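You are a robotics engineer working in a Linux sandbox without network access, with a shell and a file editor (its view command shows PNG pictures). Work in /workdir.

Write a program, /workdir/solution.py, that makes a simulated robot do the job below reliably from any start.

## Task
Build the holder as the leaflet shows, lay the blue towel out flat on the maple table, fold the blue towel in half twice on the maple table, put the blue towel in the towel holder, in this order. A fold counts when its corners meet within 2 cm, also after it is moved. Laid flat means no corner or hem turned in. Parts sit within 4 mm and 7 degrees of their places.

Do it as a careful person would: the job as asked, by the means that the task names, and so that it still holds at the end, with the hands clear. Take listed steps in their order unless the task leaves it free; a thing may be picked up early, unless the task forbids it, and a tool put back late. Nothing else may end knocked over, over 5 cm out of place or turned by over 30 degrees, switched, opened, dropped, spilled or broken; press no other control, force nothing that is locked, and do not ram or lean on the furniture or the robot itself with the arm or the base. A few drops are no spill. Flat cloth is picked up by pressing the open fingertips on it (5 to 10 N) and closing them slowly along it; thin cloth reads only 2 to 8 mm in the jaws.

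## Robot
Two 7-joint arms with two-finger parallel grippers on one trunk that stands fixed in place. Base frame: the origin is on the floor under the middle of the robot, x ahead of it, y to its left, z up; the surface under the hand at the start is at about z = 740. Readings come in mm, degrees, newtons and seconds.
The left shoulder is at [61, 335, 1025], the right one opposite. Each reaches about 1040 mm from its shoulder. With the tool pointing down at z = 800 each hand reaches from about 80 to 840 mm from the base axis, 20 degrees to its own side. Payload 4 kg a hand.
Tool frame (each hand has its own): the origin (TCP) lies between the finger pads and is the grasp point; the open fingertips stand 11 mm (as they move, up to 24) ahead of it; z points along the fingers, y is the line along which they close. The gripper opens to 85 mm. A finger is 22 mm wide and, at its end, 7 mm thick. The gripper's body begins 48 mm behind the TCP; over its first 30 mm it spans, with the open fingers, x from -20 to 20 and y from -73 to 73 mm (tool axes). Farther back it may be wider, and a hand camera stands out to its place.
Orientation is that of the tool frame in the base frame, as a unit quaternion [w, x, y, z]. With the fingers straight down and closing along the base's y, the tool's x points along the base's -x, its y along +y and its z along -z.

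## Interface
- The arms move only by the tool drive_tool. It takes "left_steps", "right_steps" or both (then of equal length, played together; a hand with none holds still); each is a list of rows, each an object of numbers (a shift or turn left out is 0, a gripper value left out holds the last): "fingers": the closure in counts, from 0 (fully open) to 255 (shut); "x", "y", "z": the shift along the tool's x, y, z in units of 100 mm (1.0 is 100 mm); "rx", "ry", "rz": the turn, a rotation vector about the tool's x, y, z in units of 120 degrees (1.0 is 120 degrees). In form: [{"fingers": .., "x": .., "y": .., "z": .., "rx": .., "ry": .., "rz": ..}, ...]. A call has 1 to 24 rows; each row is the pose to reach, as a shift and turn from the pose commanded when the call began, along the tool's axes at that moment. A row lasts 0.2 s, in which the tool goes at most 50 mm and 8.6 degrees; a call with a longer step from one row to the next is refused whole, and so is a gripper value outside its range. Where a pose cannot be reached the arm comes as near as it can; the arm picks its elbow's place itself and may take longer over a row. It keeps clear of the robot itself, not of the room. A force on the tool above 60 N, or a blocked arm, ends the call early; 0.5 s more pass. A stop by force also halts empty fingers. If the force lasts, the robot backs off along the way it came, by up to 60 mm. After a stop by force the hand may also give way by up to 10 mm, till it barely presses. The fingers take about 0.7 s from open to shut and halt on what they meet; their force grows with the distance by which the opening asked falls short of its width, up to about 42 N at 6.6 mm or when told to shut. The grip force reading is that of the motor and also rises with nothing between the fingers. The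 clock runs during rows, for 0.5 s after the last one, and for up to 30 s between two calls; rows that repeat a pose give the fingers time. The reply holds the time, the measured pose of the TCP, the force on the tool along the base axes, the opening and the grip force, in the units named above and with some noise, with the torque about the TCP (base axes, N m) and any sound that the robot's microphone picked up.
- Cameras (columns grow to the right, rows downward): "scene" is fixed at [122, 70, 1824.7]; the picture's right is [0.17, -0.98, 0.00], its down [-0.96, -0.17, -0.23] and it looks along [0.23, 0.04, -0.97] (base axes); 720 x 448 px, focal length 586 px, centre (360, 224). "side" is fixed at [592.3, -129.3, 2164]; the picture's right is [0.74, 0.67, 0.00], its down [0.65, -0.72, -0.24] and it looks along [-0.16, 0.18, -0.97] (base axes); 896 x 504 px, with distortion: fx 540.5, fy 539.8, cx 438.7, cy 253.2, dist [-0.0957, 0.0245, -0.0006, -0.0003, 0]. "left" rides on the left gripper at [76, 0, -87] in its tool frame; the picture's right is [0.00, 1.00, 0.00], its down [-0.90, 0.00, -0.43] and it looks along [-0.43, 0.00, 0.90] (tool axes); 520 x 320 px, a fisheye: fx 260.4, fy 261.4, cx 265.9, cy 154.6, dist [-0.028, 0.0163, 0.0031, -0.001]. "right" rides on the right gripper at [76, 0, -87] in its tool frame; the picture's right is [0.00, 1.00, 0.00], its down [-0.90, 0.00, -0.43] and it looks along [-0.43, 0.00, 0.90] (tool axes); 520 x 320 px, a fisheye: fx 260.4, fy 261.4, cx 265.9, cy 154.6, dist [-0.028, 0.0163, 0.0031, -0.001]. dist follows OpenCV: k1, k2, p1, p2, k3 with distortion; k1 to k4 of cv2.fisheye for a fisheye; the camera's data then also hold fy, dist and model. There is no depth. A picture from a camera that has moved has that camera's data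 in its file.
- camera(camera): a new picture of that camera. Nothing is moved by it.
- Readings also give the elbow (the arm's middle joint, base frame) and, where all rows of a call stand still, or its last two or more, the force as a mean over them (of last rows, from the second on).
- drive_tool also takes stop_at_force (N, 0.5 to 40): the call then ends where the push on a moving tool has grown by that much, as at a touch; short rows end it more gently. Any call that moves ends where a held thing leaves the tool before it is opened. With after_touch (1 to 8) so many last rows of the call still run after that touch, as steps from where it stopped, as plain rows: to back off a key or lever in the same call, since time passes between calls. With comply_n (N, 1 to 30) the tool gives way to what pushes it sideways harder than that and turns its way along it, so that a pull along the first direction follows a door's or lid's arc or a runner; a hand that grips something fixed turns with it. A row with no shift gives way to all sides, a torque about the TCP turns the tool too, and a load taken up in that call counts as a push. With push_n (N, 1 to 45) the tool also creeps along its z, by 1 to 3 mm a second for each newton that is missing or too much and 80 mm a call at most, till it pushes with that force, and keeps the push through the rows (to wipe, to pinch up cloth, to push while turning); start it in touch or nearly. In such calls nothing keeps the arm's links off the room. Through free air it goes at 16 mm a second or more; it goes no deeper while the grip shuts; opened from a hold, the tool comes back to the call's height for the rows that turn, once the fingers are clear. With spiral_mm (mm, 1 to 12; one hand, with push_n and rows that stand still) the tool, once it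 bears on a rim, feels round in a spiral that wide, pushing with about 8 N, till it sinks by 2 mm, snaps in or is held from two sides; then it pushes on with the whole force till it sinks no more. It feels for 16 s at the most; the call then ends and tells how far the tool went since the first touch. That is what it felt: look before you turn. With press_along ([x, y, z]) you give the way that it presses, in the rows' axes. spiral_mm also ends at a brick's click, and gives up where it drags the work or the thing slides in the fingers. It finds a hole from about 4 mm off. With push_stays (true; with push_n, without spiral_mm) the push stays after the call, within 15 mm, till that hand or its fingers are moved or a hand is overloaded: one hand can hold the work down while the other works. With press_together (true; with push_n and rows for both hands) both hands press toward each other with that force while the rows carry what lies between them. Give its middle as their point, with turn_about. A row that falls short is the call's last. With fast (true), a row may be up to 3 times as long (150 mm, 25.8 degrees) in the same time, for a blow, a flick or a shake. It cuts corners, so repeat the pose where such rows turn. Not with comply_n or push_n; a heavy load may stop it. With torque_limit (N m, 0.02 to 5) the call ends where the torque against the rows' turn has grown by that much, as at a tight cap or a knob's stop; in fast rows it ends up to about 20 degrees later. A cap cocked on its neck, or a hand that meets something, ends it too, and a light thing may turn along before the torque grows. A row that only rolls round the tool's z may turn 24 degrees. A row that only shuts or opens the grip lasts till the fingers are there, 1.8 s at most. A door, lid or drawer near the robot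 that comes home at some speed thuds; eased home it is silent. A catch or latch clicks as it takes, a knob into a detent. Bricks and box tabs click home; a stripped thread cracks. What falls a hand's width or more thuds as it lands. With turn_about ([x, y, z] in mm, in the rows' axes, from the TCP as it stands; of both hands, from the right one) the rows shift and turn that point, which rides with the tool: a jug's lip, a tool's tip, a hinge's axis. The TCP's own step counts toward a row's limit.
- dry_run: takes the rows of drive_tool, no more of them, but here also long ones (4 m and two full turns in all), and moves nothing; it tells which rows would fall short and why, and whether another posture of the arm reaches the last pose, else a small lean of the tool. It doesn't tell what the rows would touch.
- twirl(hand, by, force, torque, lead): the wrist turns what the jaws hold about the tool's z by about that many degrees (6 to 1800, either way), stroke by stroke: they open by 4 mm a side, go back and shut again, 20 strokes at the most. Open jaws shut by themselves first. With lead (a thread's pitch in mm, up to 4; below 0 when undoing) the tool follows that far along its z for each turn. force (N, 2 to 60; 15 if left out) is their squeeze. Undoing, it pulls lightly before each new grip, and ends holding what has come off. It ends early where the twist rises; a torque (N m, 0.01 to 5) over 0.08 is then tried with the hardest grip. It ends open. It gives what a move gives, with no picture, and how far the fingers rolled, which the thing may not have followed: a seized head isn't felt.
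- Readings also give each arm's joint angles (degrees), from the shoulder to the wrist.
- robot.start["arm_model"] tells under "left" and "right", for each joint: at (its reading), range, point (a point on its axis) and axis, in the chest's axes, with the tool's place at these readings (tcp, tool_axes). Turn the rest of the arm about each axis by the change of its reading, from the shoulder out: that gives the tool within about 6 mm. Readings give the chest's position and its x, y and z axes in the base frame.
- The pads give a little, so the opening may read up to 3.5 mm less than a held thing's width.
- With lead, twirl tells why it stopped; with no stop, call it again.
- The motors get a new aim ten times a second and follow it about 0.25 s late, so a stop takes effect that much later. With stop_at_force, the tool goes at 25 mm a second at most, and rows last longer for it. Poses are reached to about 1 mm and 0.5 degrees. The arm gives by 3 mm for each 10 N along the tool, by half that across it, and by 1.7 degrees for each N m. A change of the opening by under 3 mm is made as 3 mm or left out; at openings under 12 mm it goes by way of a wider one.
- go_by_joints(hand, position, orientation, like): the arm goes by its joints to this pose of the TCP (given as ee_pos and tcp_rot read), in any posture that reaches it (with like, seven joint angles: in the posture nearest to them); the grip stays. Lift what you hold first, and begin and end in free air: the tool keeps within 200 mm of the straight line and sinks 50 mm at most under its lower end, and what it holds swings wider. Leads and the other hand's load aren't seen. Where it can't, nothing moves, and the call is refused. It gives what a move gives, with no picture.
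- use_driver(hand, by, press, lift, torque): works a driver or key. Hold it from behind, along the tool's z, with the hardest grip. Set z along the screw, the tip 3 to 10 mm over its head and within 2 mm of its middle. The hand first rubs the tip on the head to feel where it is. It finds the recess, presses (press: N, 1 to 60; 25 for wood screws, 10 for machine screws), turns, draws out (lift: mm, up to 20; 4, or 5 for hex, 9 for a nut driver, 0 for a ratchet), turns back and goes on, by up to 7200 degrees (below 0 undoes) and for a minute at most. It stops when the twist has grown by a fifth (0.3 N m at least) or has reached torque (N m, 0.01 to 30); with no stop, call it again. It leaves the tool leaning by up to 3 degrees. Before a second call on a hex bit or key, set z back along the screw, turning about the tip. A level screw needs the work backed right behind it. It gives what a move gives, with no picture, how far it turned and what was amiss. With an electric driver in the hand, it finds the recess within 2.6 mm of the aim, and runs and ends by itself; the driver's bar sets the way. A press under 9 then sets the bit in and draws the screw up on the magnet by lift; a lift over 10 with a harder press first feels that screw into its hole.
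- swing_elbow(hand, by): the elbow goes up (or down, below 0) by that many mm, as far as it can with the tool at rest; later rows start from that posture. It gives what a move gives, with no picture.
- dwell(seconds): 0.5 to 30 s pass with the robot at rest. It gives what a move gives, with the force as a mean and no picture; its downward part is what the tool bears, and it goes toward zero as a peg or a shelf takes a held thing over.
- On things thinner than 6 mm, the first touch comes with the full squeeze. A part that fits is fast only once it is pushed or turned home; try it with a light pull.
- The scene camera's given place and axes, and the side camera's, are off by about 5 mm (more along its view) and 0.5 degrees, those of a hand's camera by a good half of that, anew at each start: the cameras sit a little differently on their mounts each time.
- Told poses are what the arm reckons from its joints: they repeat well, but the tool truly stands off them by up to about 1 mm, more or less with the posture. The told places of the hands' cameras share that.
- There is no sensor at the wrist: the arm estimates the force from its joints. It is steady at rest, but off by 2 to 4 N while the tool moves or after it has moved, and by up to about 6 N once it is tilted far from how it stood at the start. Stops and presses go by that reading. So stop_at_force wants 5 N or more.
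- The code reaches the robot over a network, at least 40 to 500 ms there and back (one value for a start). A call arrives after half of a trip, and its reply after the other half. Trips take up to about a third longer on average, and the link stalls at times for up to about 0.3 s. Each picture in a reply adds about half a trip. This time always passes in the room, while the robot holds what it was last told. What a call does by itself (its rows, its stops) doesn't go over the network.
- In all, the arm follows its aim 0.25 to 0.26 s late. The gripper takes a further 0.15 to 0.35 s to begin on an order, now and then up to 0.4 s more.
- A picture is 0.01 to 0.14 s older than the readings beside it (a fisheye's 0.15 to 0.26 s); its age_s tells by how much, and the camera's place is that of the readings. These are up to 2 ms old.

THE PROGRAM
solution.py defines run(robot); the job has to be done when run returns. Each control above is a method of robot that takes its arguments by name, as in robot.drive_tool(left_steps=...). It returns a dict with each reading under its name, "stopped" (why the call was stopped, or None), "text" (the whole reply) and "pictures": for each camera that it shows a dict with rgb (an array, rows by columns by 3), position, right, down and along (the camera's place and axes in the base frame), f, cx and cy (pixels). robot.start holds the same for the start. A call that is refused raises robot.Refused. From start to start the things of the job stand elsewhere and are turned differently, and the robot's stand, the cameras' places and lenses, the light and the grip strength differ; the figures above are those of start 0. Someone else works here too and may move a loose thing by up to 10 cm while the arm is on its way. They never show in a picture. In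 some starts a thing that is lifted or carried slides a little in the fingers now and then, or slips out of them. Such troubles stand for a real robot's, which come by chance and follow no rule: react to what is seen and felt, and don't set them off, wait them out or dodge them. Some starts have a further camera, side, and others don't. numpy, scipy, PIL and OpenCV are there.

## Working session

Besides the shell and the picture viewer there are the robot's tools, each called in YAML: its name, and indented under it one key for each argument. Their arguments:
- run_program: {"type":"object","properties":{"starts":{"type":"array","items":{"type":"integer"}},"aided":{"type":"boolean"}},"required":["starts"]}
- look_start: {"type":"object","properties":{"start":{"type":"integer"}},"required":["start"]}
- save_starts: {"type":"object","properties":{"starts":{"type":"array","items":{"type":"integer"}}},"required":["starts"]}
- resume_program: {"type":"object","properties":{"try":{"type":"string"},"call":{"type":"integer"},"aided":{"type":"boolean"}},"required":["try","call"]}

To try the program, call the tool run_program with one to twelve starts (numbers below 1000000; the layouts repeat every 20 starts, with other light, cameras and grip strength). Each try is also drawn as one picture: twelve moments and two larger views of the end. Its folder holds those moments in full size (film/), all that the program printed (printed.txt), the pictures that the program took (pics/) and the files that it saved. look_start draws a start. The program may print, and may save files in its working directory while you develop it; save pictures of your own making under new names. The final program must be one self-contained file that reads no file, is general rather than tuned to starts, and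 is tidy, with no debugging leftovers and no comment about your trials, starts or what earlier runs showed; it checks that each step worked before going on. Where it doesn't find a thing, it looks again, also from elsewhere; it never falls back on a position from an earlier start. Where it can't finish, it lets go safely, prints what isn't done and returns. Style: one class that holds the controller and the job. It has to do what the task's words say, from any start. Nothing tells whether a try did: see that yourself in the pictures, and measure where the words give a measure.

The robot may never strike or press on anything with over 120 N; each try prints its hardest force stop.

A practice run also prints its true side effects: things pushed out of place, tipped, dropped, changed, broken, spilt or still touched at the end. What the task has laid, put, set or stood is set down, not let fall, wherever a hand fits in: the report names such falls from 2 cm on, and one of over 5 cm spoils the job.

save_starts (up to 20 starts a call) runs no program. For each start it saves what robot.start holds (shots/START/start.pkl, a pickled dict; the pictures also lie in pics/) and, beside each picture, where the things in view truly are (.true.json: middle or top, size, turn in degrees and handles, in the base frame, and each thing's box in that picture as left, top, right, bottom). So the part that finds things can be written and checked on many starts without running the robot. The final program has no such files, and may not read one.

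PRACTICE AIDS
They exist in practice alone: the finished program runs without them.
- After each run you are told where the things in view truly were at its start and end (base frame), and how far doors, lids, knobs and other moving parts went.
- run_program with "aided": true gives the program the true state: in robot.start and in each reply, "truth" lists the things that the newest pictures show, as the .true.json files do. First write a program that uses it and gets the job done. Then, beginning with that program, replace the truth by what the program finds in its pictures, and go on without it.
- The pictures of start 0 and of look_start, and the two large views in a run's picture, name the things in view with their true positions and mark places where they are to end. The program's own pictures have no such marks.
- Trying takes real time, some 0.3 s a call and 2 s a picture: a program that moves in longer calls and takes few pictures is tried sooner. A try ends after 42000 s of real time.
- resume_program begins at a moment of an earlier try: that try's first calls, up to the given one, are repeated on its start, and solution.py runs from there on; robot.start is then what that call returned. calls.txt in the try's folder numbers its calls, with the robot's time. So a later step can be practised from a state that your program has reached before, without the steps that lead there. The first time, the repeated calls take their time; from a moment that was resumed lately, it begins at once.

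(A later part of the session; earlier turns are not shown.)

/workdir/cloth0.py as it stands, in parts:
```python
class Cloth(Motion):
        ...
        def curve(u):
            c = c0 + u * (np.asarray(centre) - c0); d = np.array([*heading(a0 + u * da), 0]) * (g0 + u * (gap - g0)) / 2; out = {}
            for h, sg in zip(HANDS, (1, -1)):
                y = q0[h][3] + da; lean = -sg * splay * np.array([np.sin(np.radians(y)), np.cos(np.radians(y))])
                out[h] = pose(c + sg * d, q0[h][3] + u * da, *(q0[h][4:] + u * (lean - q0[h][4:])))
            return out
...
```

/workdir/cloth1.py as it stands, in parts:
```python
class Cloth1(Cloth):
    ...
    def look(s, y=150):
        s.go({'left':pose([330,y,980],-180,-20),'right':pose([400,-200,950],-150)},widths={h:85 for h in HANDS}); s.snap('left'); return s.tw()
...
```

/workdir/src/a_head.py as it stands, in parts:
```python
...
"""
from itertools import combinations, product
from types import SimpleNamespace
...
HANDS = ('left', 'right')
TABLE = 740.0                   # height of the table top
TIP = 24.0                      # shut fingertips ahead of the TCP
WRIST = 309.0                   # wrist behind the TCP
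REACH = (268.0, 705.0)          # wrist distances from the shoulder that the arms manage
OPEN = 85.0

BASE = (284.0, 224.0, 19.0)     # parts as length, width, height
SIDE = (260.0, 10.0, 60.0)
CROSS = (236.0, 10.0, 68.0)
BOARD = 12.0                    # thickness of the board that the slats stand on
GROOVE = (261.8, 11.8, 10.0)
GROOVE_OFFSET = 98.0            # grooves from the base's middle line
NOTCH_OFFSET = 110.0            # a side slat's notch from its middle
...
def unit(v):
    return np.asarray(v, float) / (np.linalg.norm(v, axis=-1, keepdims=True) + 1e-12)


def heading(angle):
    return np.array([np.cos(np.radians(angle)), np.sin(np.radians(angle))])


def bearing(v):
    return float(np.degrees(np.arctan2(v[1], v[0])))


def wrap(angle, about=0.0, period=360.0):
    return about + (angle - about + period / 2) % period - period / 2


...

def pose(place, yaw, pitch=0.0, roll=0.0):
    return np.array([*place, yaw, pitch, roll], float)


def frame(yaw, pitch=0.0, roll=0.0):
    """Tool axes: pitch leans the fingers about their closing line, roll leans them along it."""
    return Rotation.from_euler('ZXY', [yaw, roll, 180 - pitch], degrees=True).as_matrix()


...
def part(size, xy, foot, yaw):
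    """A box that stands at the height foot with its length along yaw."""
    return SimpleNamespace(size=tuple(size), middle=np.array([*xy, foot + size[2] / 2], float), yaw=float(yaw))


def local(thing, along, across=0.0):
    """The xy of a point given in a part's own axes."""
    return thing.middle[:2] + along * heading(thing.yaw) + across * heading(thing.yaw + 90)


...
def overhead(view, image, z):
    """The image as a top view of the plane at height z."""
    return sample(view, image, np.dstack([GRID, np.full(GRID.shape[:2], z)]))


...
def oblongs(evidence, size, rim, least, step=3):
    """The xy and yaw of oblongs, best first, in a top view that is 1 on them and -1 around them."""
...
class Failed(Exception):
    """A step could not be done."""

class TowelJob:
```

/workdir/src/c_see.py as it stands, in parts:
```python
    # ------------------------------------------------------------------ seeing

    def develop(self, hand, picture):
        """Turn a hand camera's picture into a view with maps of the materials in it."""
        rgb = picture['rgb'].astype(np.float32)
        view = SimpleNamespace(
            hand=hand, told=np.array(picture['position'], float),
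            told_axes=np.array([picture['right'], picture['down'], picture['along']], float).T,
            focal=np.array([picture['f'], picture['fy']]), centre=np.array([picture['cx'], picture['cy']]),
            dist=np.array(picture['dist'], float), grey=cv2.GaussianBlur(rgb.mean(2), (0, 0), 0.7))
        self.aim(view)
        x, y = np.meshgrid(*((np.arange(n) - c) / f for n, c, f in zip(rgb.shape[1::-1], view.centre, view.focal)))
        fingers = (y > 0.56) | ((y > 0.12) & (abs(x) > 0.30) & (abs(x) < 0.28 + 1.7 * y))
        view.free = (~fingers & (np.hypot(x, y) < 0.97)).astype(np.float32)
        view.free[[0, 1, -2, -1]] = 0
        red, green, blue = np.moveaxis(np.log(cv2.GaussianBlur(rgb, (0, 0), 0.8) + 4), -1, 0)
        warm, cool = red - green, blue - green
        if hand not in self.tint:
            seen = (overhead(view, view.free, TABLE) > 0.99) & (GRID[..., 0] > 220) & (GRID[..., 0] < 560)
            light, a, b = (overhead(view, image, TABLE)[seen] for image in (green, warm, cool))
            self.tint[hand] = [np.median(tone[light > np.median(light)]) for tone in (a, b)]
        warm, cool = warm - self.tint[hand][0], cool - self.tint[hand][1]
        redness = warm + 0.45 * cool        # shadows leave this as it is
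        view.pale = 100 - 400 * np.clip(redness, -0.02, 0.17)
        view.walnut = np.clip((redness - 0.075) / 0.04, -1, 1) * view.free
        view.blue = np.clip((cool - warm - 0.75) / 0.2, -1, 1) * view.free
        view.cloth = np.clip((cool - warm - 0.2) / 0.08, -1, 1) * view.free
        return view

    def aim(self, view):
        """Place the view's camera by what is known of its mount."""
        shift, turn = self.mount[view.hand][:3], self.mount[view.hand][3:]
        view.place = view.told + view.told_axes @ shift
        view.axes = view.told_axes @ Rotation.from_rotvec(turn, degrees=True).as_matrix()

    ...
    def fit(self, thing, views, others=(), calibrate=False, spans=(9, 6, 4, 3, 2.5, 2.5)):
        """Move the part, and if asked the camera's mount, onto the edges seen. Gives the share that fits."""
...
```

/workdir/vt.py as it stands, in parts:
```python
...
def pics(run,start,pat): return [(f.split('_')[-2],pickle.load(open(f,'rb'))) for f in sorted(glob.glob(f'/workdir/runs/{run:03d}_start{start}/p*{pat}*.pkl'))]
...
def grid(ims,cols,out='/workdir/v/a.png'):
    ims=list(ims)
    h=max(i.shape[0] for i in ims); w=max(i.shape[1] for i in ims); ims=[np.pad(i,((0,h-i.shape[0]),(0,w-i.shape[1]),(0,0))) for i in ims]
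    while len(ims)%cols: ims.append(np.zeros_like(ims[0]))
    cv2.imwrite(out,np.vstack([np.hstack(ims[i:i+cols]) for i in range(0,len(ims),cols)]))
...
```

```bash
cd /workdir; cat > src/b_move.py <<'E'

    def __init__(self, robot):
        self.robot, self.reading = robot, robot.start
        self.shoulder = {hand: np.array(robot.start['chest position']) + [61, side * 335, 0]
                         for hand, side in zip(HANDS, (1, -1))}
        self.mount = {hand: np.zeros(6) for hand in HANDS}      # each camera's error in shift and turn
        self.tint = {}                                          # the table's colour in each camera
        self.at, self.sent = {}, {}                             # last aim as a pose, and as TCP place and axes
        self.base = None
        for hand in HANDS:
            self.sync(hand)

    # ------------------------------------------------------------------ moving

    def axes(self, hand):
        return Rotation.from_quat(np.roll(self.reading[hand + '_tcp_rot'], -1)).as_matrix()

    def tip(self, hand):
        return self.reading[hand + '_ee_pos'] + TIP * self.axes(hand)[:, 2]

    def width(self, hand):
        return self.reading[hand + '_grip_width']

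    def sync(self, hand):
        """Take the measured pose as the aim. The wrist's joint tells which full turn the yaw is in."""
        axes, tip = self.axes(hand), self.tip(hand)
        yaw, roll, pitch = Rotation.from_matrix(axes * [-1, 1, -1]).as_euler('ZXY', degrees=True)
        forearm = tip - (TIP + WRIST) * axes[:, 2] - self.reading[hand + '_elbow']
        twist = self.reading[hand + '_joint angles'][6] * (1 if hand == 'left' else -1)
        self.at[hand] = pose(tip, wrap(yaw, bearing(forearm) - 180 - twist), -pitch, roll)
        self.sent[hand] = tip - TIP * axes[:, 2], axes

    def easy_yaw(self, hand, xy):
        """The yaw at which the wrist is in the middle of its range."""
        return bearing(xy[:2] - self.shoulder[hand][:2]) - 180

    def reaches(self, hand, aim, margin=3.0):
        wrist = aim[:3] - (TIP + WRIST) * frame(*aim[3:])[:, 2]
        return (REACH[0] + margin < np.linalg.norm(wrist - self.shoulder[hand]) < REACH[1] - margin
                and abs(aim[3] - self.easy_yaw(hand, wrist)) < 172)

    def tool(self, hand, aim):
        """The TCP's place and axes for a pose, leaning as far as the arm's reach demands."""
        axes, arm = frame(*aim[3:]), aim[:3] - self.shoulder[hand]
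        far, long = np.linalg.norm(arm), TIP + WRIST
        least, most = np.arccos(np.clip((far ** 2 + long ** 2 - np.square(REACH)) / (2 * long * far), -1, 1))
        angle = np.arccos(np.clip(axes[:, 2] @ arm / far, -1, 1))
        lean = unit(np.cross(arm, axes[:, 2])) * (np.clip(angle, least, most) - angle)
        axes = Rotation.from_rotvec(lean).as_matrix() @ axes
        return aim[:3] - TIP * axes[:, 2], axes

    def play(self, paths, widths=None, **options):
        """Drive the hands through their poses, one to a row. True if they arrived."""
        count = len(next(iter(paths.values())))
        for first in range(0, count, 24):
            span = range(first, min(count, first + 24))
            rows = {hand + '_steps': [] for hand in paths}
            for hand, i in product(paths, span):
                (place, axes), (origin, start) = self.tool(hand, paths[hand][i]), self.sent[hand]
                turn = Rotation.from_matrix(start.T @ axes).as_rotvec(degrees=True)
                values = np.concatenate([(place - origin) @ start / 100, turn / 120]).tolist()
                row = dict(zip(('x', 'y', 'z', 'rx', 'ry', 'rz'), values))
                if widths and hand in widths:
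                    row['fingers'] = float(np.clip(255 * (1 - np.broadcast_to(widths[hand], count)[i] / OPEN), 0, 255))
                rows[hand + '_steps'].append(row)
            self.reading = self.robot.drive_tool(**rows, **options)
            if not all([self.arrived(hand, paths[hand][span[-1]], options.get('push_n')) for hand in paths]):
                return False
        return True

    def arrived(self, hand, aim, push):
        """Note where a call has left the hand's aim, and tell whether it is the one asked for."""
        place, axes = self.tool(hand, aim)
        measured = np.array(self.reading[hand + '_ee_pos'])
        off, askew = np.linalg.norm(measured - place), angle_between(axes, self.axes(hand))
        if push and askew < 3:
            measured += 0.3 * push * axes[:, 2]         # the arm gives by this much
            self.at[hand], self.sent[hand] = pose(measured + TIP * axes[:, 2], *aim[3:]), (measured, axes)
        elif self.reading['stopped'] or off > 8 or askew > 3:
            self.sync(hand)
            return False
        else:
            self.at[hand] = aim.copy()
            self.sent[hand] = place if off < 1.5 else measured, axes if askew < 0.7 else self.axes(hand)
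        return not self.reading['stopped']

    def trace(self, curve, step=45.0, turn=8.0, hold=0, ease=False, widths=None, **options):
        """Follow a curve, which gives the hands' poses from 0 to 1, in rows of this step and turn."""
        knots = np.linspace(0, 1, 41)
        cost = np.full(40, 1e-6)
        for hand in curve(0):
            tools = [self.tool(hand, curve(u)[hand]) for u in knots]
            cost = np.maximum(cost, [max(np.linalg.norm(b[0] - a[0]) / step, angle_between(a[1], b[1]) / turn)
                                     for a, b in zip(tools, tools[1:])])
        total = np.concatenate([[0], np.cumsum(cost)])
        gains = np.ones(int(np.ceil(total[-1])) + 2 * ease)
        if ease and len(gains) > 4:
            gains[[0, 1, -2, -1]] = 1 / 3, 2 / 3, 2 / 3, 1 / 3
        rows = [curve(u) for u in np.interp(np.cumsum(gains) / gains.sum() * total[-1], total, knots)]
        rows += rows[-1:] * hold
        return self.play({hand: [row[hand] for row in rows] for hand in rows[0]}, widths, **options)

    def go(self, aims, **options):
        start = {hand: self.at[hand].copy() for hand in aims}
        return self.trace(lambda u: {hand: start[hand] + u * (aims[hand] - start[hand]) for hand in aims}, **options)

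    def shift(self, hands, by, **options):
        return self.go({hand: self.at[hand] + pose(by, 0) for hand in hands}, **options)

    def press(self, hands, force, rows=3, **options):
        """Press along the fingers from where the hands are."""
        return self.play({hand: [self.at[hand]] * rows for hand in hands}, push_n=force, **options)

    def grip(self, hands, width):
        self.play({hand: [self.at[hand]] * 3 for hand in hands}, {hand: width for hand in hands})

    def travel(self, aims, **options):
        """Go to poses by way of a height that clears everything on the table."""
        def lifted(aim):
            return np.maximum(aim, pose([-np.inf, -np.inf, CLEAR], *[-np.inf] * 3))
        up = {hand: lifted(self.at[hand]) for hand in aims if self.at[hand][2] < CLEAR - 5}
        over = {hand: lifted(aim) for hand, aim in aims.items()}
        down = {hand: aim for hand, aim in aims.items() if aim[2] < CLEAR}
        if not ((not up or self.go(up)) and self.go(over, **options) and (not down or self.go(down))):
            raise Failed('a hand could not get to its place')

    def park(self, hand):
        """Take a hand out of the other one's way."""
        self.travel({hand: pose([340, 560 if hand == 'left' else -560, 960], -180)})
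E
python - <<'E'
s=open('/workdir/src/a_head.py').read()
s=s.replace("OPEN = 85.0\n","OPEN = 85.0                     # the jaws' widest opening\nCLEAR = 900.0                   # fingertip height for going from place to place\n")
s=s.replace("def pose(place","def angle_between(axes, others):\n    return np.degrees(Rotation.from_matrix(axes.T @ others).magnitude())\n\n\ndef pose(place")
s=s.replace("class TowelJob:\n",'class TowelJob:\n    """The controller and the job."""\n')
open('/workdir/src/a_head.py','w').write(s)
E
cat > src/y_dev.py <<'E'


import pickle, time, sys
np.set_printoptions(precision=1, suppress=True, linewidth=200)
class Spy:
    def __init__(s, robot):
        s.r = robot; s.start = robot.start; s.n = 0; s.calls = 0; s.truth = robot.start.get('truth'); s.T = time.time(); s.last = None
        if 'left_ee_pos' not in s.start or 'chest position' not in s.start: s.start = s.dwell(seconds=0.5)
    def camera(s, camera):
        r = s.r.camera(camera=camera); s.n += 1; s.calls += 1; c = dict(r['pictures'][camera])
        if 'truth' in r: c['truth'] = s.truth = r['truth']
        c['reading'] = s.last and {k: v for k, v in s.last.items() if k not in ('pictures', 'text', 'arm_model', 'truth')}
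        pickle.dump(c, open(f'p{s.n:03d}_{camera}_{sys._getframe(2).f_code.co_name.replace("_", "")}.pkl', 'wb')); return r
    def __getattr__(s, name):
        def f(**k):
            r = getattr(s.r, name)(**k); s.calls += 1
            if 'left_ee_pos' in r: s.last = r
            with open('log.txt', 'a') as o: o.write(f"#{s.calls} {sys._getframe(1).f_code.co_name} { {a: b for a, b in k.items() if 'steps' not in a} } {r['text']}\n")
            return r
        return f
class Dev(TowelJob):
    def say(s, tag, hs=HANDS):
        r = s.reading
        print(tag, f"#{s.robot.calls} t{r['clock']:.0f}({time.time()-s.robot.T:.0f})", (r['stopped'] or '')[:40], *[f"{h[0]}: {s.tip(h)} F{r[h+'_contact_force']} w{r[h+'_grip_width']}" for h in hs], flush=True)
    def true(s, name, cam=None):
        if cam: s.robot.camera(cam)
        return [t for t in s.robot.truth if t['name'] == name]
    def layout(s):
        B = s.true('slat board')[0]['centre']
        L = [(360,461),(397,461),(392,469),(395,462),(367,467),(367,461),(390,461),(380,465),(380,415),(371,460),(369,470),(405,469),(380,468),(364,569),(359,466),(409,411),(384,466),(372,567),(396,462),(385,520)]
        return int(np.argmin(np.linalg.norm(np.array(L) - B[:2], axis=1)))
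E
cat > e19.py <<'E'
def run(robot):
    J = Dev(Spy(robot)); n = J.layout()
    dx, dy, dw = {0: (0, 0, 0), 1: (0, 2.5, 0), 2: (3, 0, 0), 3: (0, 0, 0.9)}[n]
    H = J.true('towel holder')[0]; base = part(BASE, H['centre'][:2], TABLE, H['yaw'] + 90)
    S = max(J.true('side slat'), key=lambda t: t['centre'][1]); slat = part(SIDE, S['centre'][:2], 752, S['yaw'] + 90)
    J.park('right')
    h = 'left'; depth = 28
    g = pose([*slat.middle[:2], 812 - depth], slat.yaw - 180)
    J.travel({h: g + pose([0, 0, 70], 0)}, widths={h: 24}); J.go({h: g}, step=20); J.say('down', [h])
    J.grip([h], 0); J.say('grip', [h]); J.shift([h], [0, 0, 40], step=10); J.say('up', [h])
    t = pose([*local(base, dx, 98 + dy), 749 + 60 - depth], base.yaw - 180 + dw)
    J.travel({h: t + pose([0, 0, 25], 0)}); J.say('over', [h]); J.robot.camera('left'); print(J.true('side slat', 'scene'))
    J.go({h: t + pose([0, 0, -3], 0)}, step=3, stop_at_force=6); J.say('touch', [h])
    if J.tip(h)[2] > t[2] + 5:
        J.press([h], 15, spiral_mm=6); J.say('spiral', [h]); print(J.reading['text'][:900])
    for f in (10, 25, 45):
        J.press([h], f, rows=6); J.say(f'push{f}', [h]); print([l for l in J.reading['text'].split('\n') if 'sound' in l or 'click' in l])
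    J.sync(h); J.shift([h], [0, 0, 1]); J.say('relax', [h]); J.shift([h], [0, 0, 4], step=1); J.say('pull', [h]); print(J.true('towel holder', 'left')); J.shift([h], [0, 0, -4], step=1)
    J.grip([h], 30); J.shift([h], [0, 0, 100]); J.robot.camera('left')
E
cat src/a_head.py src/b_move.py src/c_see.py src/y_dev.py e19.py > solution.py; python -c "import solution"
```

```text
(no output)
```

run_program:
  starts: [0,1,2,3]
  aided: true

```text
start 0: the program ran to its end; ended at 46 s after 23 calls; force stops 0; side effects: none; picture: runs/026_start0/film.png
truly, at the start (base frame, mm): towel holder middle [388.0, -211.0, 749.0], turned -78.0 degrees; side slat middle [363.0, 501.0, 782.0], turned -94.0 degrees; side slat middle [360.0, 461.0, 782.0], turned -94.0 degrees; cross slat middle [357.0, 422.0, 786.0], turned -94.0 degrees; blue towel middle [382.0, 136.0, 761.0], its own corners [[458.0, 46.0, 741.0], [402.0, 133.0, 741.0], [352.0, 297.0, 741.0], [470.0, 141.0, 741.0]], 27% lying open; maple table top [585.0, 120.0, 740.0], turned -90.0 degrees; towel holder top [370.0, -214.0, 759.0], turned -78.0 degrees; towel holder leaflet middle [696.0, 138.0, 873.0], turned -88.0 degrees; slat board middle [360.0, 461.0, 754.0], turned -94.0 degrees
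truly, at the end (base frame, mm): towel holder middle [388.0, -211.0, 749.0], turned -78.0 degrees; side slat middle [366.0, -115.0, 777.0], turned -78.0 degrees; side slat middle [360.0, 461.0, 782.0], turned -94.0 degrees; cross slat middle [357.0, 422.0, 786.0], turned -94.0 degrees; blue towel middle [382.0, 136.0, 761.0], its own corners [[458.0, 46.0, 741.0], [402.0, 133.0, 741.0], [352.0, 297.0, 741.0], [470.0, 141.0, 741.0]], 27% lying open; maple table top [585.0, 120.0, 740.0], turned -90.0 degrees; towel holder top [370.0, -214.0, 759.0], turned -78.0 degrees; towel holder leaflet middle [696.0, 138.0, 873.0], turned -88.0 degrees
down #4 t13(24)  l: [362.9 500.7 783.9] F[-1.2, -1.3, -1.2] w24.1
grip #5 t15(29)  l: [362.8 500.8 783.9] F[-0.7, -1.1, -1.2] w10.0
up #6 t17(35)  l: [363.1 501.  825.1] F[-0.4, -0.3, -1.5] w10.0
over #9 t23(56)  l: [ 368.2 -114.4  806.1] F[-1.2, 0.0, -0.8] w10.0
[{'name': 'side slat', 'centre': [369.0, -114.0, 804.0], 'size': [10.0, 260.0, 60.0], 'yaw': -78.0, 'tilt': 0, 'foot_top_z': [774.0, 834.0]}, {'name': 'side slat', 'centre': [360.0, 461.0, 782.0], 'size': [10.0, 260.0, 60.0], 'yaw': -94.0, 'tilt': 0, 'foot_top_z': [752.0, 812.0]}]
touch #12 t26(67) stopped in row 8 (left hand): the force  l: [ 367.8 -114.2  791.1] F[-0.4, -1.4, -0.2] w10.0
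spiral #13 t31(83) stopped in row 3 (left hand): it sank an l: [ 365.2 -114.5  778.9] F[-0.4, -0.8, 1.2] w10.0
clock: 31.0
left_ee_pos: [365.3, -114.2, 802.9]
left_tcp_rot: [0.007, 0.994, 0.107, -0.003]
left_contact_force: [-0.4, -0.8, 1.2]
left_mean force: [-0.57, -0.1, 6.54]
left_ft_torque: [-0.04, -0.17, 0.39]
left_grip_width: 10.0
left_finger_force: 41.6
left_joint angles: [50.2, 45.9, -8.2, 85.7, 7.0, 48.3, -72.9]
left_elbow: [256.9, 101.8, 1317.8]
right_ee_pos: [339.6, -560.0, 984.1]
right_tcp_rot: [-0.001, 1.0, 0.0, 0.001]
right_contact_force: [0.8, 0.4, 0.4]
right_mean force: [0.71, 0.45, 0.56]
right_ft_torque: [-0.16, 0.16, 0.17]
right_grip_width: 85.1
right_finger_force: 0.0
right_joint angles: [-6.3, 12.7, 40.7, 107.0, -9.3, 63.6, 50.5]
right_elbow: [155.0, -348.2, 1434.1]
left joints allow a turn about the tool's z of: [290.0, -150.0]
the left tool went since the first touch: [-2.7, 0.1, -12.1]
chest position: [-0.0, 0.0, 1024.8]
chest axes: [[1.0, 0.0, 0.0], [0.0, 1.0, 0.0], [0.0, 0.
push10 #14 t33(90)  l: [ 365.4 -114.7  778.8] F[-1.5, 1.8, 9.2] w10.0
[]
push25 #15 t35(95)  l: [ 365.5 -115.   778.7] F[-4.3, 6.0, 23.3] w10.0
[]
push45 #16 t37(101)  l: [ 367.  -115.7  762.3] F[-4.6, 6.6, 30.2] w10.0
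[]
relax #17 t38(105)  l: [ 367.  -115.8  762.3] F[-3.2, 5.4, 28.3] w10.0
pull #18 t39(109)  l: [ 367.  -115.7  762.3] F[-1.8, 3.2, 21.5] w10.0
[{'name': 'towel holder', 'centre': [388.0, -211.0, 749.0], 'size': [224.0, 284.0, 19.0], 'yaw': -78.0, 'tilt': 0, 'foot_top_z': [740.0, 759.0]}, {'name': 'towel holder', 'top': [370.0, -214.0, 759.0], 'size': [180.0, 240.0], 'yaw': -78.0}]

start 1: the program ran to its end; ended at 56 s after 23 calls; force stops 0; side effects: none; picture: runs/026_start1/film.png
truly, at the start (base frame, mm): towel holder middle [401.0, -213.0, 749.0], turned -108.0 degrees; side slat middle [402.0, 501.0, 782.0], turned -97.0 degrees; side slat middle [397.0, 461.0, 782.0], turned -97.0 degrees; cross slat middle [392.0, 422.0, 786.0], turned -97.0 degrees; blue towel middle [382.0, 136.0, 761.0], its own corners [[458.0, 46.0, 741.0], [402.0, 133.0, 741.0], [352.0, 297.0, 741.0], [470.0, 141.0, 741.0]], 27% lying open; maple table top [585.0, 120.0, 740.0], turned -90.0 degrees; towel holder top [384.0, -208.0, 759.0], turned -108.0 degrees; slat board middle [397.0, 461.0, 754.0], turned -97.0 degrees; towel holder leaflet middle [716.0, 137.0, 873.0], turned -93.0 degrees
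truly, at the end (base frame, mm): towel holder middle [401.0, -213.0, 749.0], turned -108.0 degrees; side slat middle [434.0, -112.0, 789.0], turned -108.0 degrees; side slat middle [397.0, 461.0, 782.0], turned -97.0 degrees; cross slat middle [392.0, 422.0, 786.0], turned -97.0 degrees; blue towel middle [382.0, 136.0, 761.0], its own corners [[458.0, 46.0, 741.0], [402.0, 133.0, 741.0], [352.0, 297.0, 741.0], [470.0, 141.0, 741.0]], 27% lying open; maple table top [585.0, 120.0, 740.0], turned -90.0 degrees; towel holder top [384.0, -208.0, 759.0], turned -108.0 degrees; towel holder leaflet middle [716.0, 137.0, 873.0], turned -93.0 degrees
down #4 t14(26)  l: [402.3 501.2 783.7] F[0.6, 0.8, 0.1] w23.9
grip #5 t16(31)  l: [402.2 500.9 783.5] F[-0.9, 0.2, 0.5] w9.9
up #6 t17(36)  l: [402.  500.8 824. ] F[-0.1, 0.7, -1.3] w9.9
over #9 t23(55)  l: [ 431.7 -117.4  805.2] F[0.2, 1.1, -1.8] w9.9
[{'name': 'side slat', 'centre': [432.0, -117.0, 804.0], 'size': [10.0, 260.0, 60.0], 'yaw': -108.0, 'tilt': 0, 'foot_top_z': [774.0, 834.0]}, {'name': 'side slat', 'centre': [397.0, 461.0, 782.0], 'size': [10.0, 260.0, 60.0], 'yaw': -97.0, 'tilt': 0, 'foot_top_z': [752.0, 812.0]}]
touch #12 t26(65) stopped in row 8 (left hand): the force  l: [ 432.  -117.5  790.6] F[-0.5, 0.0, -1.0] w9.9
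spiral #13 t43(127)  l: [ 433.2 -111.3  788.7] F[-3.0, 0.6, 7.1] w9.9
clock: 43.1
left_ee_pos: [433.2, -111.2, 812.7]
left_tcp_rot: [0.001, 0.988, -0.156, 0.001]
left_contact_force: [-3.0, 0.6, 7.1]
left_mean force: [-0.41, 0.52, 6.51]
left_ft_torque: [0.04, -0.19, 0.04]
left_grip_width: 9.9
left_finger_force: 41.3
left_joint angles: [50.1, 49.1, 0.8, 75.4, -0.8, 55.4, -31.0]
left_elbow: [268.0, 90.0, 1300.1]
right_ee_pos: [340.3, -559.5, 983.7]
right_tcp_rot: [-0.002, 1.0, 0.002, 0.0]
right_contact_force: [0.7, -3.1, 0.3]
right_mean force: [0.56, -3.1, 0.39]
right_ft_torque: [0.45, 0.22, -0.02]
right_grip_width: 85.2
right_finger_force: 0.0
right_joint angles: [-16.6, 11.8, 27.9, 106.5, -6.3, 63.3, 47.0]
right_elbow: [144.0, -361.0, 1435.9]
left joints allow a turn about the tool's z of: [240.0, -180.0]
the left tool went since the first touch: [1.1, 6.5, -1.7]
chest position: [-0.2, -0.1, 1024.6]
chest axes: [[1.0, 0.0, 0.0002], [0.0, 1.0, 0.0], [-0.0002
push10 #14 t45(133)  l: [ 433.4 -111.3  788.6] F[-3.7, 1.2, 8.6] w9.9
[]
push25 #15 t47(140)  l: [ 433.4 -111.4  788.6] F[-6.9, 5.5, 23.6] w9.9
[]
push45 #16 t48(147)  l: [ 437.8 -112.8  772. ] F[-4.4, 6.8, 31.0] w9.9
[]
relax #17 t49(150)  l: [ 437.9 -112.8  771.9] F[-4.3, 6.6, 30.0] w9.9
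pull #18 t51(156)  l: [ 437.9 -112.8  771.9] F[-2.5, 4.6, 23.3] w9.9
[{'name': 'towel holder', 'centre': [401.0, -213.0, 749.0], 'size': [224.0, 284.0, 19.0], 'yaw': -108.0, 'tilt': 0, 'foot_top_z': [740.0, 759.0]}, {'name': 'towel holder', 'top': [384.0, -208.0, 759.0], 'size': [180.0, 240.0], 'yaw': -108.0}]

start 2: the program ran to its end; ended at 44 s after 23 calls; force stops 0; side effects: none; picture: runs/026_start2/film.png
truly, at the start (base frame, mm): towel holder middle [371.0, -204.0, 749.0], turned -99.0 degrees; side slat middle [383.0, 508.0, 782.0], turned -76.0 degrees; side slat middle [392.0, 469.0, 782.0], turned -76.0 degrees; cross slat middle [402.0, 430.0, 786.0], turned -76.0 degrees; blue towel middle [382.0, 136.0, 761.0], its own corners [[458.0, 46.0, 741.0], [402.0, 133.0, 741.0], [352.0, 297.0, 741.0], [470.0, 141.0, 741.0]], 27% lying open; maple table top [585.0, 120.0, 740.0], turned -90.0 degrees; towel holder top [353.0, -201.0, 759.0], turned -99.0 degrees; slat board middle [392.0, 469.0, 754.0], turned -76.0 degrees; towel holder leaflet middle [717.0, 127.0, 873.0], turned -93.0 degrees
truly, at the end (base frame, mm): towel holder middle [371.0, -204.0, 749.0], turned -99.0 degrees; side slat middle [387.0, -108.0, 777.0], turned -99.0 degrees; side slat middle [392.0, 469.0, 782.0], turned -76.0 degrees; cross slat middle [402.0, 430.0, 786.0], turned -76.0 degrees; blue towel middle [382.0, 136.0, 761.0], its own corners [[458.0, 46.0, 741.0], [402.0, 133.0, 741.0], [352.0, 297.0, 741.0], [470.0, 141.0, 741.0]], 27% lying open; maple table top [585.0, 120.0, 740.0], turned -90.0 degrees; towel holder top [353.0, -201.0, 759.0], turned -99.0 degrees; towel holder leaflet middle [717.0, 127.0, 873.0], turned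 -93.0 degrees
down #4 t13(23)  l: [383.3 507.8 783.3] F[0.2, 0.1, 0.4] w23.5
grip #5 t14(28)  l: [383.3 507.9 783.8] F[0.1, 0.4, 0.1] w9.9
up #6 t16(33)  l: [383.9 508.2 824. ] F[0.4, 1.8, -0.9] w9.9
over #9 t23(53)  l: [ 390.2 -107.3  805.9] F[0.1, 1.8, -0.3] w9.9
[{'name': 'side slat', 'centre': [390.0, -107.0, 805.0], 'size': [10.0, 260.0, 60.0], 'yaw': -99.0, 'tilt': 0, 'foot_top_z': [774.0, 835.0]}, {'name': 'side slat', 'centre': [392.0, 469.0, 782.0], 'size': [10.0, 260.0, 60.0], 'yaw': -76.0, 'tilt': 0, 'foot_top_z': [752.0, 812.0]}]
touch #12 t25(65) stopped in row 8 (left hand): the force  l: [ 389.3 -107.   790.5] F[-1.1, 0.4, 1.5] w9.9
spiral #13 t30(79) stopped in row 3 (left hand): it sank an l: [ 387.  -107.   778.3] F[0.3, 0.2, 4.0] w9.9
clock: 30.0
left_ee_pos: [387.4, -107.2, 802.3]
left_tcp_rot: [-0.003, 0.997, -0.083, -0.008]
left_contact_force: [0.3, 0.2, 4.0]
left_mean force: [-1.16, 1.78, 8.18]
left_ft_torque: [-0.13, -0.1, 0.06]
left_grip_width: 9.9
left_finger_force: 20.6
left_joint angles: [48.8, 47.5, -7.2, 82.2, 6.2, 51.5, -48.1]
left_elbow: [268.1, 100.9, 1310.1]
right_ee_pos: [340.4, -560.3, 984.4]
right_tcp_rot: [-0.001, 1.0, -0.001, -0.002]
right_contact_force: [0.2, 1.0, 1.5]
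right_mean force: [0.29, 0.89, 1.9]
right_ft_torque: [-0.24, 0.16, 0.29]
right_grip_width: 85.3
right_finger_force: 0.0
right_joint angles: [-6.2, 13.0, 40.9, 106.6, -9.3, 63.9, 50.4]
right_elbow: [157.0, -347.0, 1434.0]
left joints allow a turn about the tool's z of: [260.0, -170.0]
the left tool went since the first touch: [-1.9, -0.3, -12.6]
chest position: [0.1, -0.0, 1024.9]
chest axes: [[1.0, 0.0, 0.0], [0.0, 1.0, 0.0], [0.0, 
push10 #14 t32(86)  l: [ 387.  -107.1  778.2] F[-0.6, 1.6, 8.9] w9.9
[]
push25 #15 t34(92)  l: [ 387.9 -107.9  773.9] F[-2.4, 6.7, 20.3] w9.9
[]
push45 #16 t36(99)  l: [ 389.8 -108.4  759.3] F[-4.6, 11.8, 42.9] w9.9
[]
relax #17 t36(103)  l: [ 389.8 -108.4  759.3] F[-4.6, 11.9, 42.8] w9.9
pull #18 t38(108)  l: [ 389.8 -108.4  759.3] F[-3.1, 9.6, 36.0] w9.9
[{'name': 'towel holder', 'centre': [371.0, -204.0, 749.0], 'size': [224.0, 284.0, 19.0], 'yaw': -99.0, 'tilt': 0, 'foot_top_z': [740.0, 759.0]}, {'name': 'towel holder', 'top': [353.0, -201.0, 759.0], 'size': [180.0, 240.0], 'yaw': -99.0}]

start 3: the program ran to its end; ended at 47 s after 23 calls; force stops 0; side effects: none; picture: runs/026_start3/film.png
truly, at the start (base frame, mm): towel holder middle [382.0, -221.0, 749.0], turned -105.0 degrees; side slat middle [395.0, 502.0, 782.0], turned -90.0 degrees; side slat middle [395.0, 462.0, 782.0], turned -90.0 degrees; cross slat middle [396.0, 422.0, 786.0], turned -90.0 degrees; blue towel middle [382.0, 136.0, 761.0], its own corners [[458.0, 46.0, 741.0], [402.0, 133.0, 741.0], [352.0, 297.0, 741.0], [470.0, 141.0, 741.0]], 27% lying open; maple table top [585.0, 120.0, 740.0], turned -90.0 degrees; towel holder top [364.0, -216.0, 759.0], turned -105.0 degrees; slat board middle [395.0, 462.0, 754.0], turned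 -90.0 degrees; towel holder leaflet middle [701.0, 96.0, 873.0], turned -98.0 degrees
truly, at the end (base frame, mm): towel holder middle [381.0, -222.0, 749.0], turned -105.0 degrees; side slat middle [407.0, -127.0, 777.0], turned -105.0 degrees; side slat middle [395.0, 462.0, 782.0], turned -90.0 degrees; cross slat middle [396.0, 422.0, 786.0], turned -90.0 degrees; blue towel middle [382.0, 136.0, 761.0], its own corners [[458.0, 46.0, 741.0], [402.0, 133.0, 741.0], [352.0, 297.0, 741.0], [470.0, 141.0, 741.0]], 27% lying open; maple table top [585.0, 120.0, 740.0], turned -90.0 degrees; towel holder top [364.0, -217.0, 759.0], turned -105.0 degrees; towel holder leaflet middle [701.0, 96.0, 873.0], turned -98.0 degrees
down #4 t13(23)  l: [394.5 502.3 783.5] F[0.1, -0.9, 1.0] w24.5
grip #5 t14(28)  l: [394.9 502.2 784.5] F[-0.7, 0.0, 1.1] w10.1
up #6 t16(33)  l: [395.  502.1 824.2] F[-0.5, 0.7, 0.0] w10.1
over #9 t23(54)  l: [ 408.4 -125.8  806.1] F[-1.2, 0.0, -0.2] w10.1
[{'name': 'side slat', 'centre': [408.0, -125.0, 804.0], 'size': [10.0, 260.0, 60.0], 'yaw': -104.0, 'tilt': 0, 'foot_top_z': [773.0, 834.0]}, {'name': 'side slat', 'centre': [395.0, 462.0, 782.0], 'size': [10.0, 260.0, 60.0], 'yaw': -90.0, 'tilt': 0, 'foot_top_z': [752.0, 812.0]}]
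touch #12 t25(63) stopped in row 8 (left hand): the force  l: [ 408.  -125.3  791.3] F[-0.7, 0.9, 2.1] w10.1
spiral #13 t33(88) stopped in row 3 (left hand): it sank an l: [ 406.7 -127.7  778.9] F[-1.4, 2.3, 2.1] w10.1
clock: 32.7
left_ee_pos: [406.9, -128.4, 802.9]
left_tcp_rot: [-0.013, 0.991, -0.131, -0.005]
left_contact_force: [-1.4, 2.3, 2.1]
left_mean force: [-0.93, 2.23, 7.42]
left_ft_torque: [-0.23, -0.07, 0.28]
left_grip_width: 10.1
left_finger_force: 45.0
left_joint angles: [51.5, 50.7, -3.2, 74.3, 3.7, 56.5, -40.5]
left_elbow: [266.8, 78.9, 1292.0]
right_ee_pos: [339.1, -559.7, 983.2]
right_tcp_rot: [-0.003, 1.0, 0.002, 0.001]
right_contact_force: [-0.4, 1.9, 1.1]
right_mean force: [-0.41, 1.99, 1.1]
right_ft_torque: [-0.32, 0.0, -0.07]
right_grip_width: 85.2
right_finger_force: 0.0
right_joint angles: [-21.1, 11.5, 22.6, 106.6, -5.3, 63.0, 45.9]
right_elbow: [137.9, -365.8, 1437.0]
left joints allow a turn about the tool's z of: [250.0, -170.0]
the left tool went since the first touch: [-1.0, -3.3, -12.4]
chest position: [-0.0, -0.2, 1024.9]
chest axes: [[1.0, 0.0, 0.0], [0.0, 1.0, 0.0], [0
push10 #14 t34(95)  l: [ 406.9 -127.8  778.8] F[-2.1, 4.4, 10.3] w10.1
[]
push25 #15 t36(101)  l: [ 406.9 -127.8  778.8] F[-5.4, 9.1, 24.1] w10.1
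[]
push45 #16 t38(107)  l: [ 410.2 -128.7  765.3] F[-2.9, 9.1, 35.0] w10.1
[]
relax #17 t39(110)  l: [ 410.3 -128.8  765.1] F[-2.4, 8.6, 32.9] w10.1
pull #18 t40(115)  l: [ 410.3 -128.8  765.1] F[-0.9, 6.4, 26.2] w10.1
[{'name': 'towel holder', 'centre': [381.0, -222.0, 749.0], 'size': [224.0, 284.0, 19.0], 'yaw': -105.0, 'tilt': 0, 'foot_top_z': [740.0, 759.0]}, {'name': 'towel holder', 'top': [364.0, -217.0, 759.0], 'size': [180.0, 240.0], 'yaw': -105.0}]
```

```bash
cd /workdir; cat > t4.py <<'E'
from vt import *
ims=[]
for s,i in ((0,0),(0,2),(1,0),(2,2)):
    h,c=pics(26,s,'left')[i]
    im=cv2.cvtColor(c['rgb'],cv2.COLOR_RGB2BGR)
    ims.append(cv2.resize((255*(im/255.)**0.8).astype(np.uint8),None,fx=1.3,fy=1.3,interpolation=cv2.INTER_CUBIC))
grid(ims,2)
E
python t4.py
```

```text
(no output)
```

View /workdir/v/a.png

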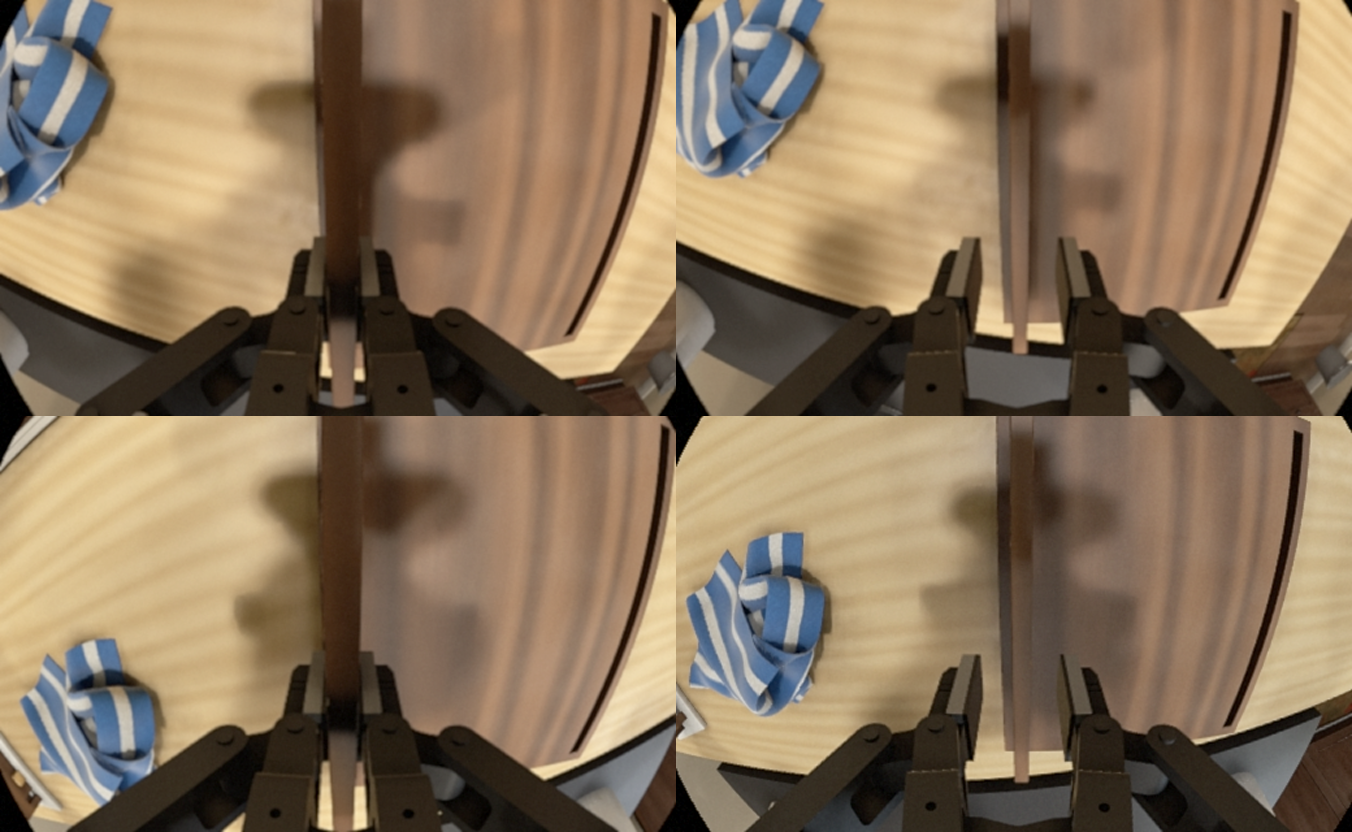

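```bash
cd /workdir; python - <<'E'
s=open('/workdir/src/c_see.py').read()
s=s.replace('''    def develop(self, hand, picture):
        """Turn a hand camera's picture into a view with maps of the materials in it."""
''','''    def look(self, hand):
        return self.develop(hand, self.robot.camera(camera=hand)['pictures'][hand], self.width(hand))

    def develop(self, hand, picture, width=OPEN):
        """Turn a hand camera's picture into a view with maps of the materials in it."""
''')
s=s.replace('''        fingers = (y > 0.56) | ((y > 0.12) & (abs(x) > 0.30) & (abs(x) < 0.28 + 1.7 * y))
''','''        fingers = (y > 0.56) | ((y > 0.12) & (abs(x) > 0.30) & (abs(x) < 0.28 + 1.7 * y))
        if width < OPEN - 5:
            fingers |= (abs(x) < 0.1) | ((y > 0.07) & (abs(x) < 0.1 + 1.7 * y))
''')
s=s.replace("    # ------------------------------------------------------------------ seeing","\n    # ------------------------------------------------------------------ seeing")
open('/workdir/src/c_see.py','w').write(s.rstrip()+'\n')
s=open('/workdir/src/a_head.py').read()
s=s.replace("GROOVE = (261.8, 11.8, 10.0)","GROOVE = (261.8, 11.8, 12.0)")
s=s.replace("def local(thing",'''def over(xy, height, yaw=-180.0):
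    """The pose in which a hand's camera looks straight down on xy from this height."""
    return pose([*(xy + 22 * heading(yaw)), height - 133], yaw, -25)


def local(thing''')
open('/workdir/src/a_head.py','w').write(s)
s=open('/workdir/src/b_move.py').read()
s=s.replace("        self.base = None\n","        self.base = None\n        self.seated = []                                        # the places that hold their slat\n")
open('/workdir/src/b_move.py','w').write(s)
E
cat > src/d_build.py <<'E'

    # ------------------------------------------------------------------ building the holder

    def slat_place(self, name):
        """Where a slat belongs on the base as last seen."""
        base, top = self.base, TABLE + BASE[2]
        if name == 'cross':
            return part(CROSS, local(base, NOTCH_OFFSET), top, base.yaw + 90)
        return part(SIDE, local(base, 0, GROOVE_OFFSET if name == 'left' else -GROOVE_OFFSET), top - GROOVE[2], base.yaw)

    def see_base(self, views, calibrate=False):
        """Find the base in the views. True if it was found."""
        view = views[-1]
        guesses = [(self.base.middle[:2], self.base.yaw)] if self.base else []
        for xy, yaw in chain(guesses, oblongs(overhead(view, view.walnut, TABLE + BASE[2]), BASE, 20, 0.4)):
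            known, mount = self.base, self.mount[view.hand]
            self.base = part(BASE, xy, TABLE, yaw)
            slats = [self.slat_place(name) for name in self.seated]
            if self.fit(self.base, views, slats, calibrate, (9, 9, 6, 6, 4, 3, 2.5, 2.5)) > 0.7:
                return True
            self.base, self.mount[view.hand] = known, mount
        return False

    def find_base(self, hand, yaw=-180.0):
        """Look for the base where it was, then from higher up along the table."""
        places = [(np.array([380.0, y]), 1180) for y in (-200, -50, -350, 150)]
        for xy, height in [(self.base.middle[:2], 1060)] * bool(self.base) + places:
            for _ in range(2):
                self.travel({hand: over(xy, height, yaw)}, hold=1)
                if not self.see_base([self.look(hand)]):
                    break
                if height < 1100 and np.linalg.norm(self.base.middle[:2] - xy) < 30:
                    return
                xy, height = self.base.middle[:2], 1060
        raise Failed('the base of the holder was not found')

    def calibrate(self, hand):
        """Learn how the hand's camera sits from views of the base with the hand turned and shifted."""
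        for _ in range(3):
            self.find_base(hand)
            views = []
            for yaw, across, pitch in ((-180, 90, -25), (-180, -90, -25), (-100, 0, -5), (-260, 0, -5)):
                aim = pose([*local(self.base, 0, across), CLEAR], self.base.yaw + yaw, pitch)
                if abs(aim[3] - self.easy_yaw(hand, aim)) < 165:
                    self.travel({hand: aim}, hold=1)
                    views.append(self.look(hand))
            if self.see_base(views, calibrate=True):
                return
        raise Failed('a camera could not be calibrated')

    @staticmethod
    def holding(slat, pitch, along=0.0, across=0.0, up=0.0):
        """The pose of a hand that holds the slat by the middle of its upper edge, with an offset."""
        return pose([*local(slat, along, across), slat.middle[2] + slat.size[2] / 2 - BITE + up], slat.yaw - 180, pitch)

    def holds_slat(self, hand):
        return 6 < self.width(hand) < 13

    def take_slat(self, hand, slat, pitch):
        """Lift a standing slat. True if the hand has it."""
        aim = self.holding(slat, pitch)
        self.travel({hand: aim + pose([0, 0, BITE + 12], 0)}, widths={hand: 26})
        if self.go({hand: aim}, step=8, stop_at_force=10):
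            self.grip([hand], 0)
        if not self.holds_slat(hand):
            self.let_go(hand)
            return False
        self.shift([hand], [0, 0, 30], step=10)
        return self.holds_slat(hand)

    def let_go(self, hand):
        self.grip([hand], 26)
        self.shift([hand], [0, 0, BITE + 25], step=25)

    def seat_slat(self, hand, name, pitch):
        """Lower the held slat into its place, feeling first across and then along it. True if it is home."""
        place = self.slat_place(name)
        depth, halfway, aside = (48.0, 16.0, 18) if name == 'cross' else (GROOVE[2], 3.5, 16)
        aside *= np.sign((self.base.middle - place.middle)[:2] @ heading(place.yaw + 90))

        def lower(along, across, start, end):
            """Come down at this offset, and give the height above the seat at which the slat bears."""
            self.go({hand: self.holding(place, pitch, along, across, start + rim - depth)}, step=10)
            self.go({hand: self.holding(place, pitch, along, across, end + rim - depth)}, step=4, stop_at_force=9)
            return self.tip(hand)[2] - self.holding(place, pitch)[2] - rim + depth

        rim = depth
        self.travel({hand: self.holding(place, pitch, 6, aside, depth + 25)})
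        rim = lower(6, aside, depth + 25, depth - 12)
        self.say(f'rim {rim:.1f}', [hand])
        self.shift([hand], [0, 0, 4])
        for _ in range(2):
            for across in SEARCH:
                height = lower(6, across, depth + 2, -3)
                self.say(f'across {across} {height:.1f}', [hand])
                self.shift([hand], [0, 0, 2])
                if height < depth - halfway:
                    break
            for along in SEARCH:
                height = lower(along, across, height + 2, -3)
                self.say(f'along {along} {height:.1f}', [hand])
                if height < 2.5:
                    return self.holds_slat(hand)
                self.shift([hand], [0, 0, 2])
            self.shift([hand], [0, 0, depth + 2 - height])
        return False

    def put_slat(self, hand, name, pitch):
        self.find_base(hand, self.slat_place(name).yaw - 180)
        self.say(f'base {self.base.middle[:2]} {self.base.yaw:.2f}', [hand])
        if not self.seat_slat(hand, name, pitch):
            raise Failed('a slat did not go into its place')
        self.let_go(hand)

    def pitch_for(self, hand, *slats):
        """The least lean with which the hand can hold a slat at all of these places."""
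        for pitch in sorted(range(-20, 36, 2), key=abs):
            if all(self.reaches(hand, self.holding(slat, pitch, up=up), 8) for slat in slats for up in (-5, 60)):
                return pitch
        raise Failed('a slat is out of reach')

    def build_holder(self):
        self.calibrate('right')
        self.park('right')
        self.calibrate('left')
        for name in ('right', 'left', 'cross'):
            first = 'cross' if name == 'cross' else 'left'
            slat = self.find_slat(self.slat_place(name).size)
            pitch = self.pitch_for('left', slat, self.slat_place(first))
            if not self.take_slat('left', slat, pitch):
                raise Failed('no slat')
            self.put_slat('left', first, pitch)
            if name == 'right':
                self.park('left')
                self.seated = ['left']
                self.find_base('right')
                self.seated = []
                pitch = self.pitch_for('right', self.slat_place('left'), self.slat_place('right'))
                if not self.take_slat('right', self.slat_place('left'), pitch):
                    raise Failed('no slat')
                self.put_slat('right', 'right', pitch)
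                self.park('right')
            self.seated.append(name)
E
sed -i 's/from itertools import combinations, product/from itertools import chain, combinations, product/; s/^TOWEL = /BITE = 28.0                     # how far the fingertips reach down a slat\nSEARCH = (0, 1.3, -1.3, 2.6, -2.6, 3.9, -3.9, 5.2, -5.2)    # offsets at which a seat is felt for\nTOWEL = /' src/a_head.py
cat > e20.py <<'E'
class D(Dev):
    def find_slat(s, size):
        B = np.array(s.B)
        s.travel({'left': over(B[:2] + [-30, 0], 1090)}, widths={'left': 85}, hold=1); s.look('left')
        S = [t for t in s.true('side slat' if size == SIDE else 'cross slat') if t['centre'][1] > 300]
        S = max(S, key=lambda t: t['centre'][1]); slat = part(size, S['centre'][:2], 752, S['yaw'] + 90)
        s.travel({'left': over(local(slat, -30), 1090, slat.yaw - 180)}, hold=1); s.look('left')
        return slat
def run(robot):
    J = D(Spy(robot)); J.B = J.true('slat board')[0]['centre']
    try: J.build_holder()
    except Failed as e: print('FAILED', e)
    print(J.mount)
    for yaw in (-180, -90):
        J.travel({'left': over(J.base.middle[:2] + [0, 60], 1060, yaw)}, widths={'left': 85}, hold=1); J.look('left')
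E
cat > mk.sh <<'E'
#!/bin/bash
cd /workdir; cat src/[a-x]_*.py src/y_dev.py $1 > solution.py; python -c "import solution"
E
chmod +x mk.sh; ./mk.sh e20.py
```

```text
(no output)
```

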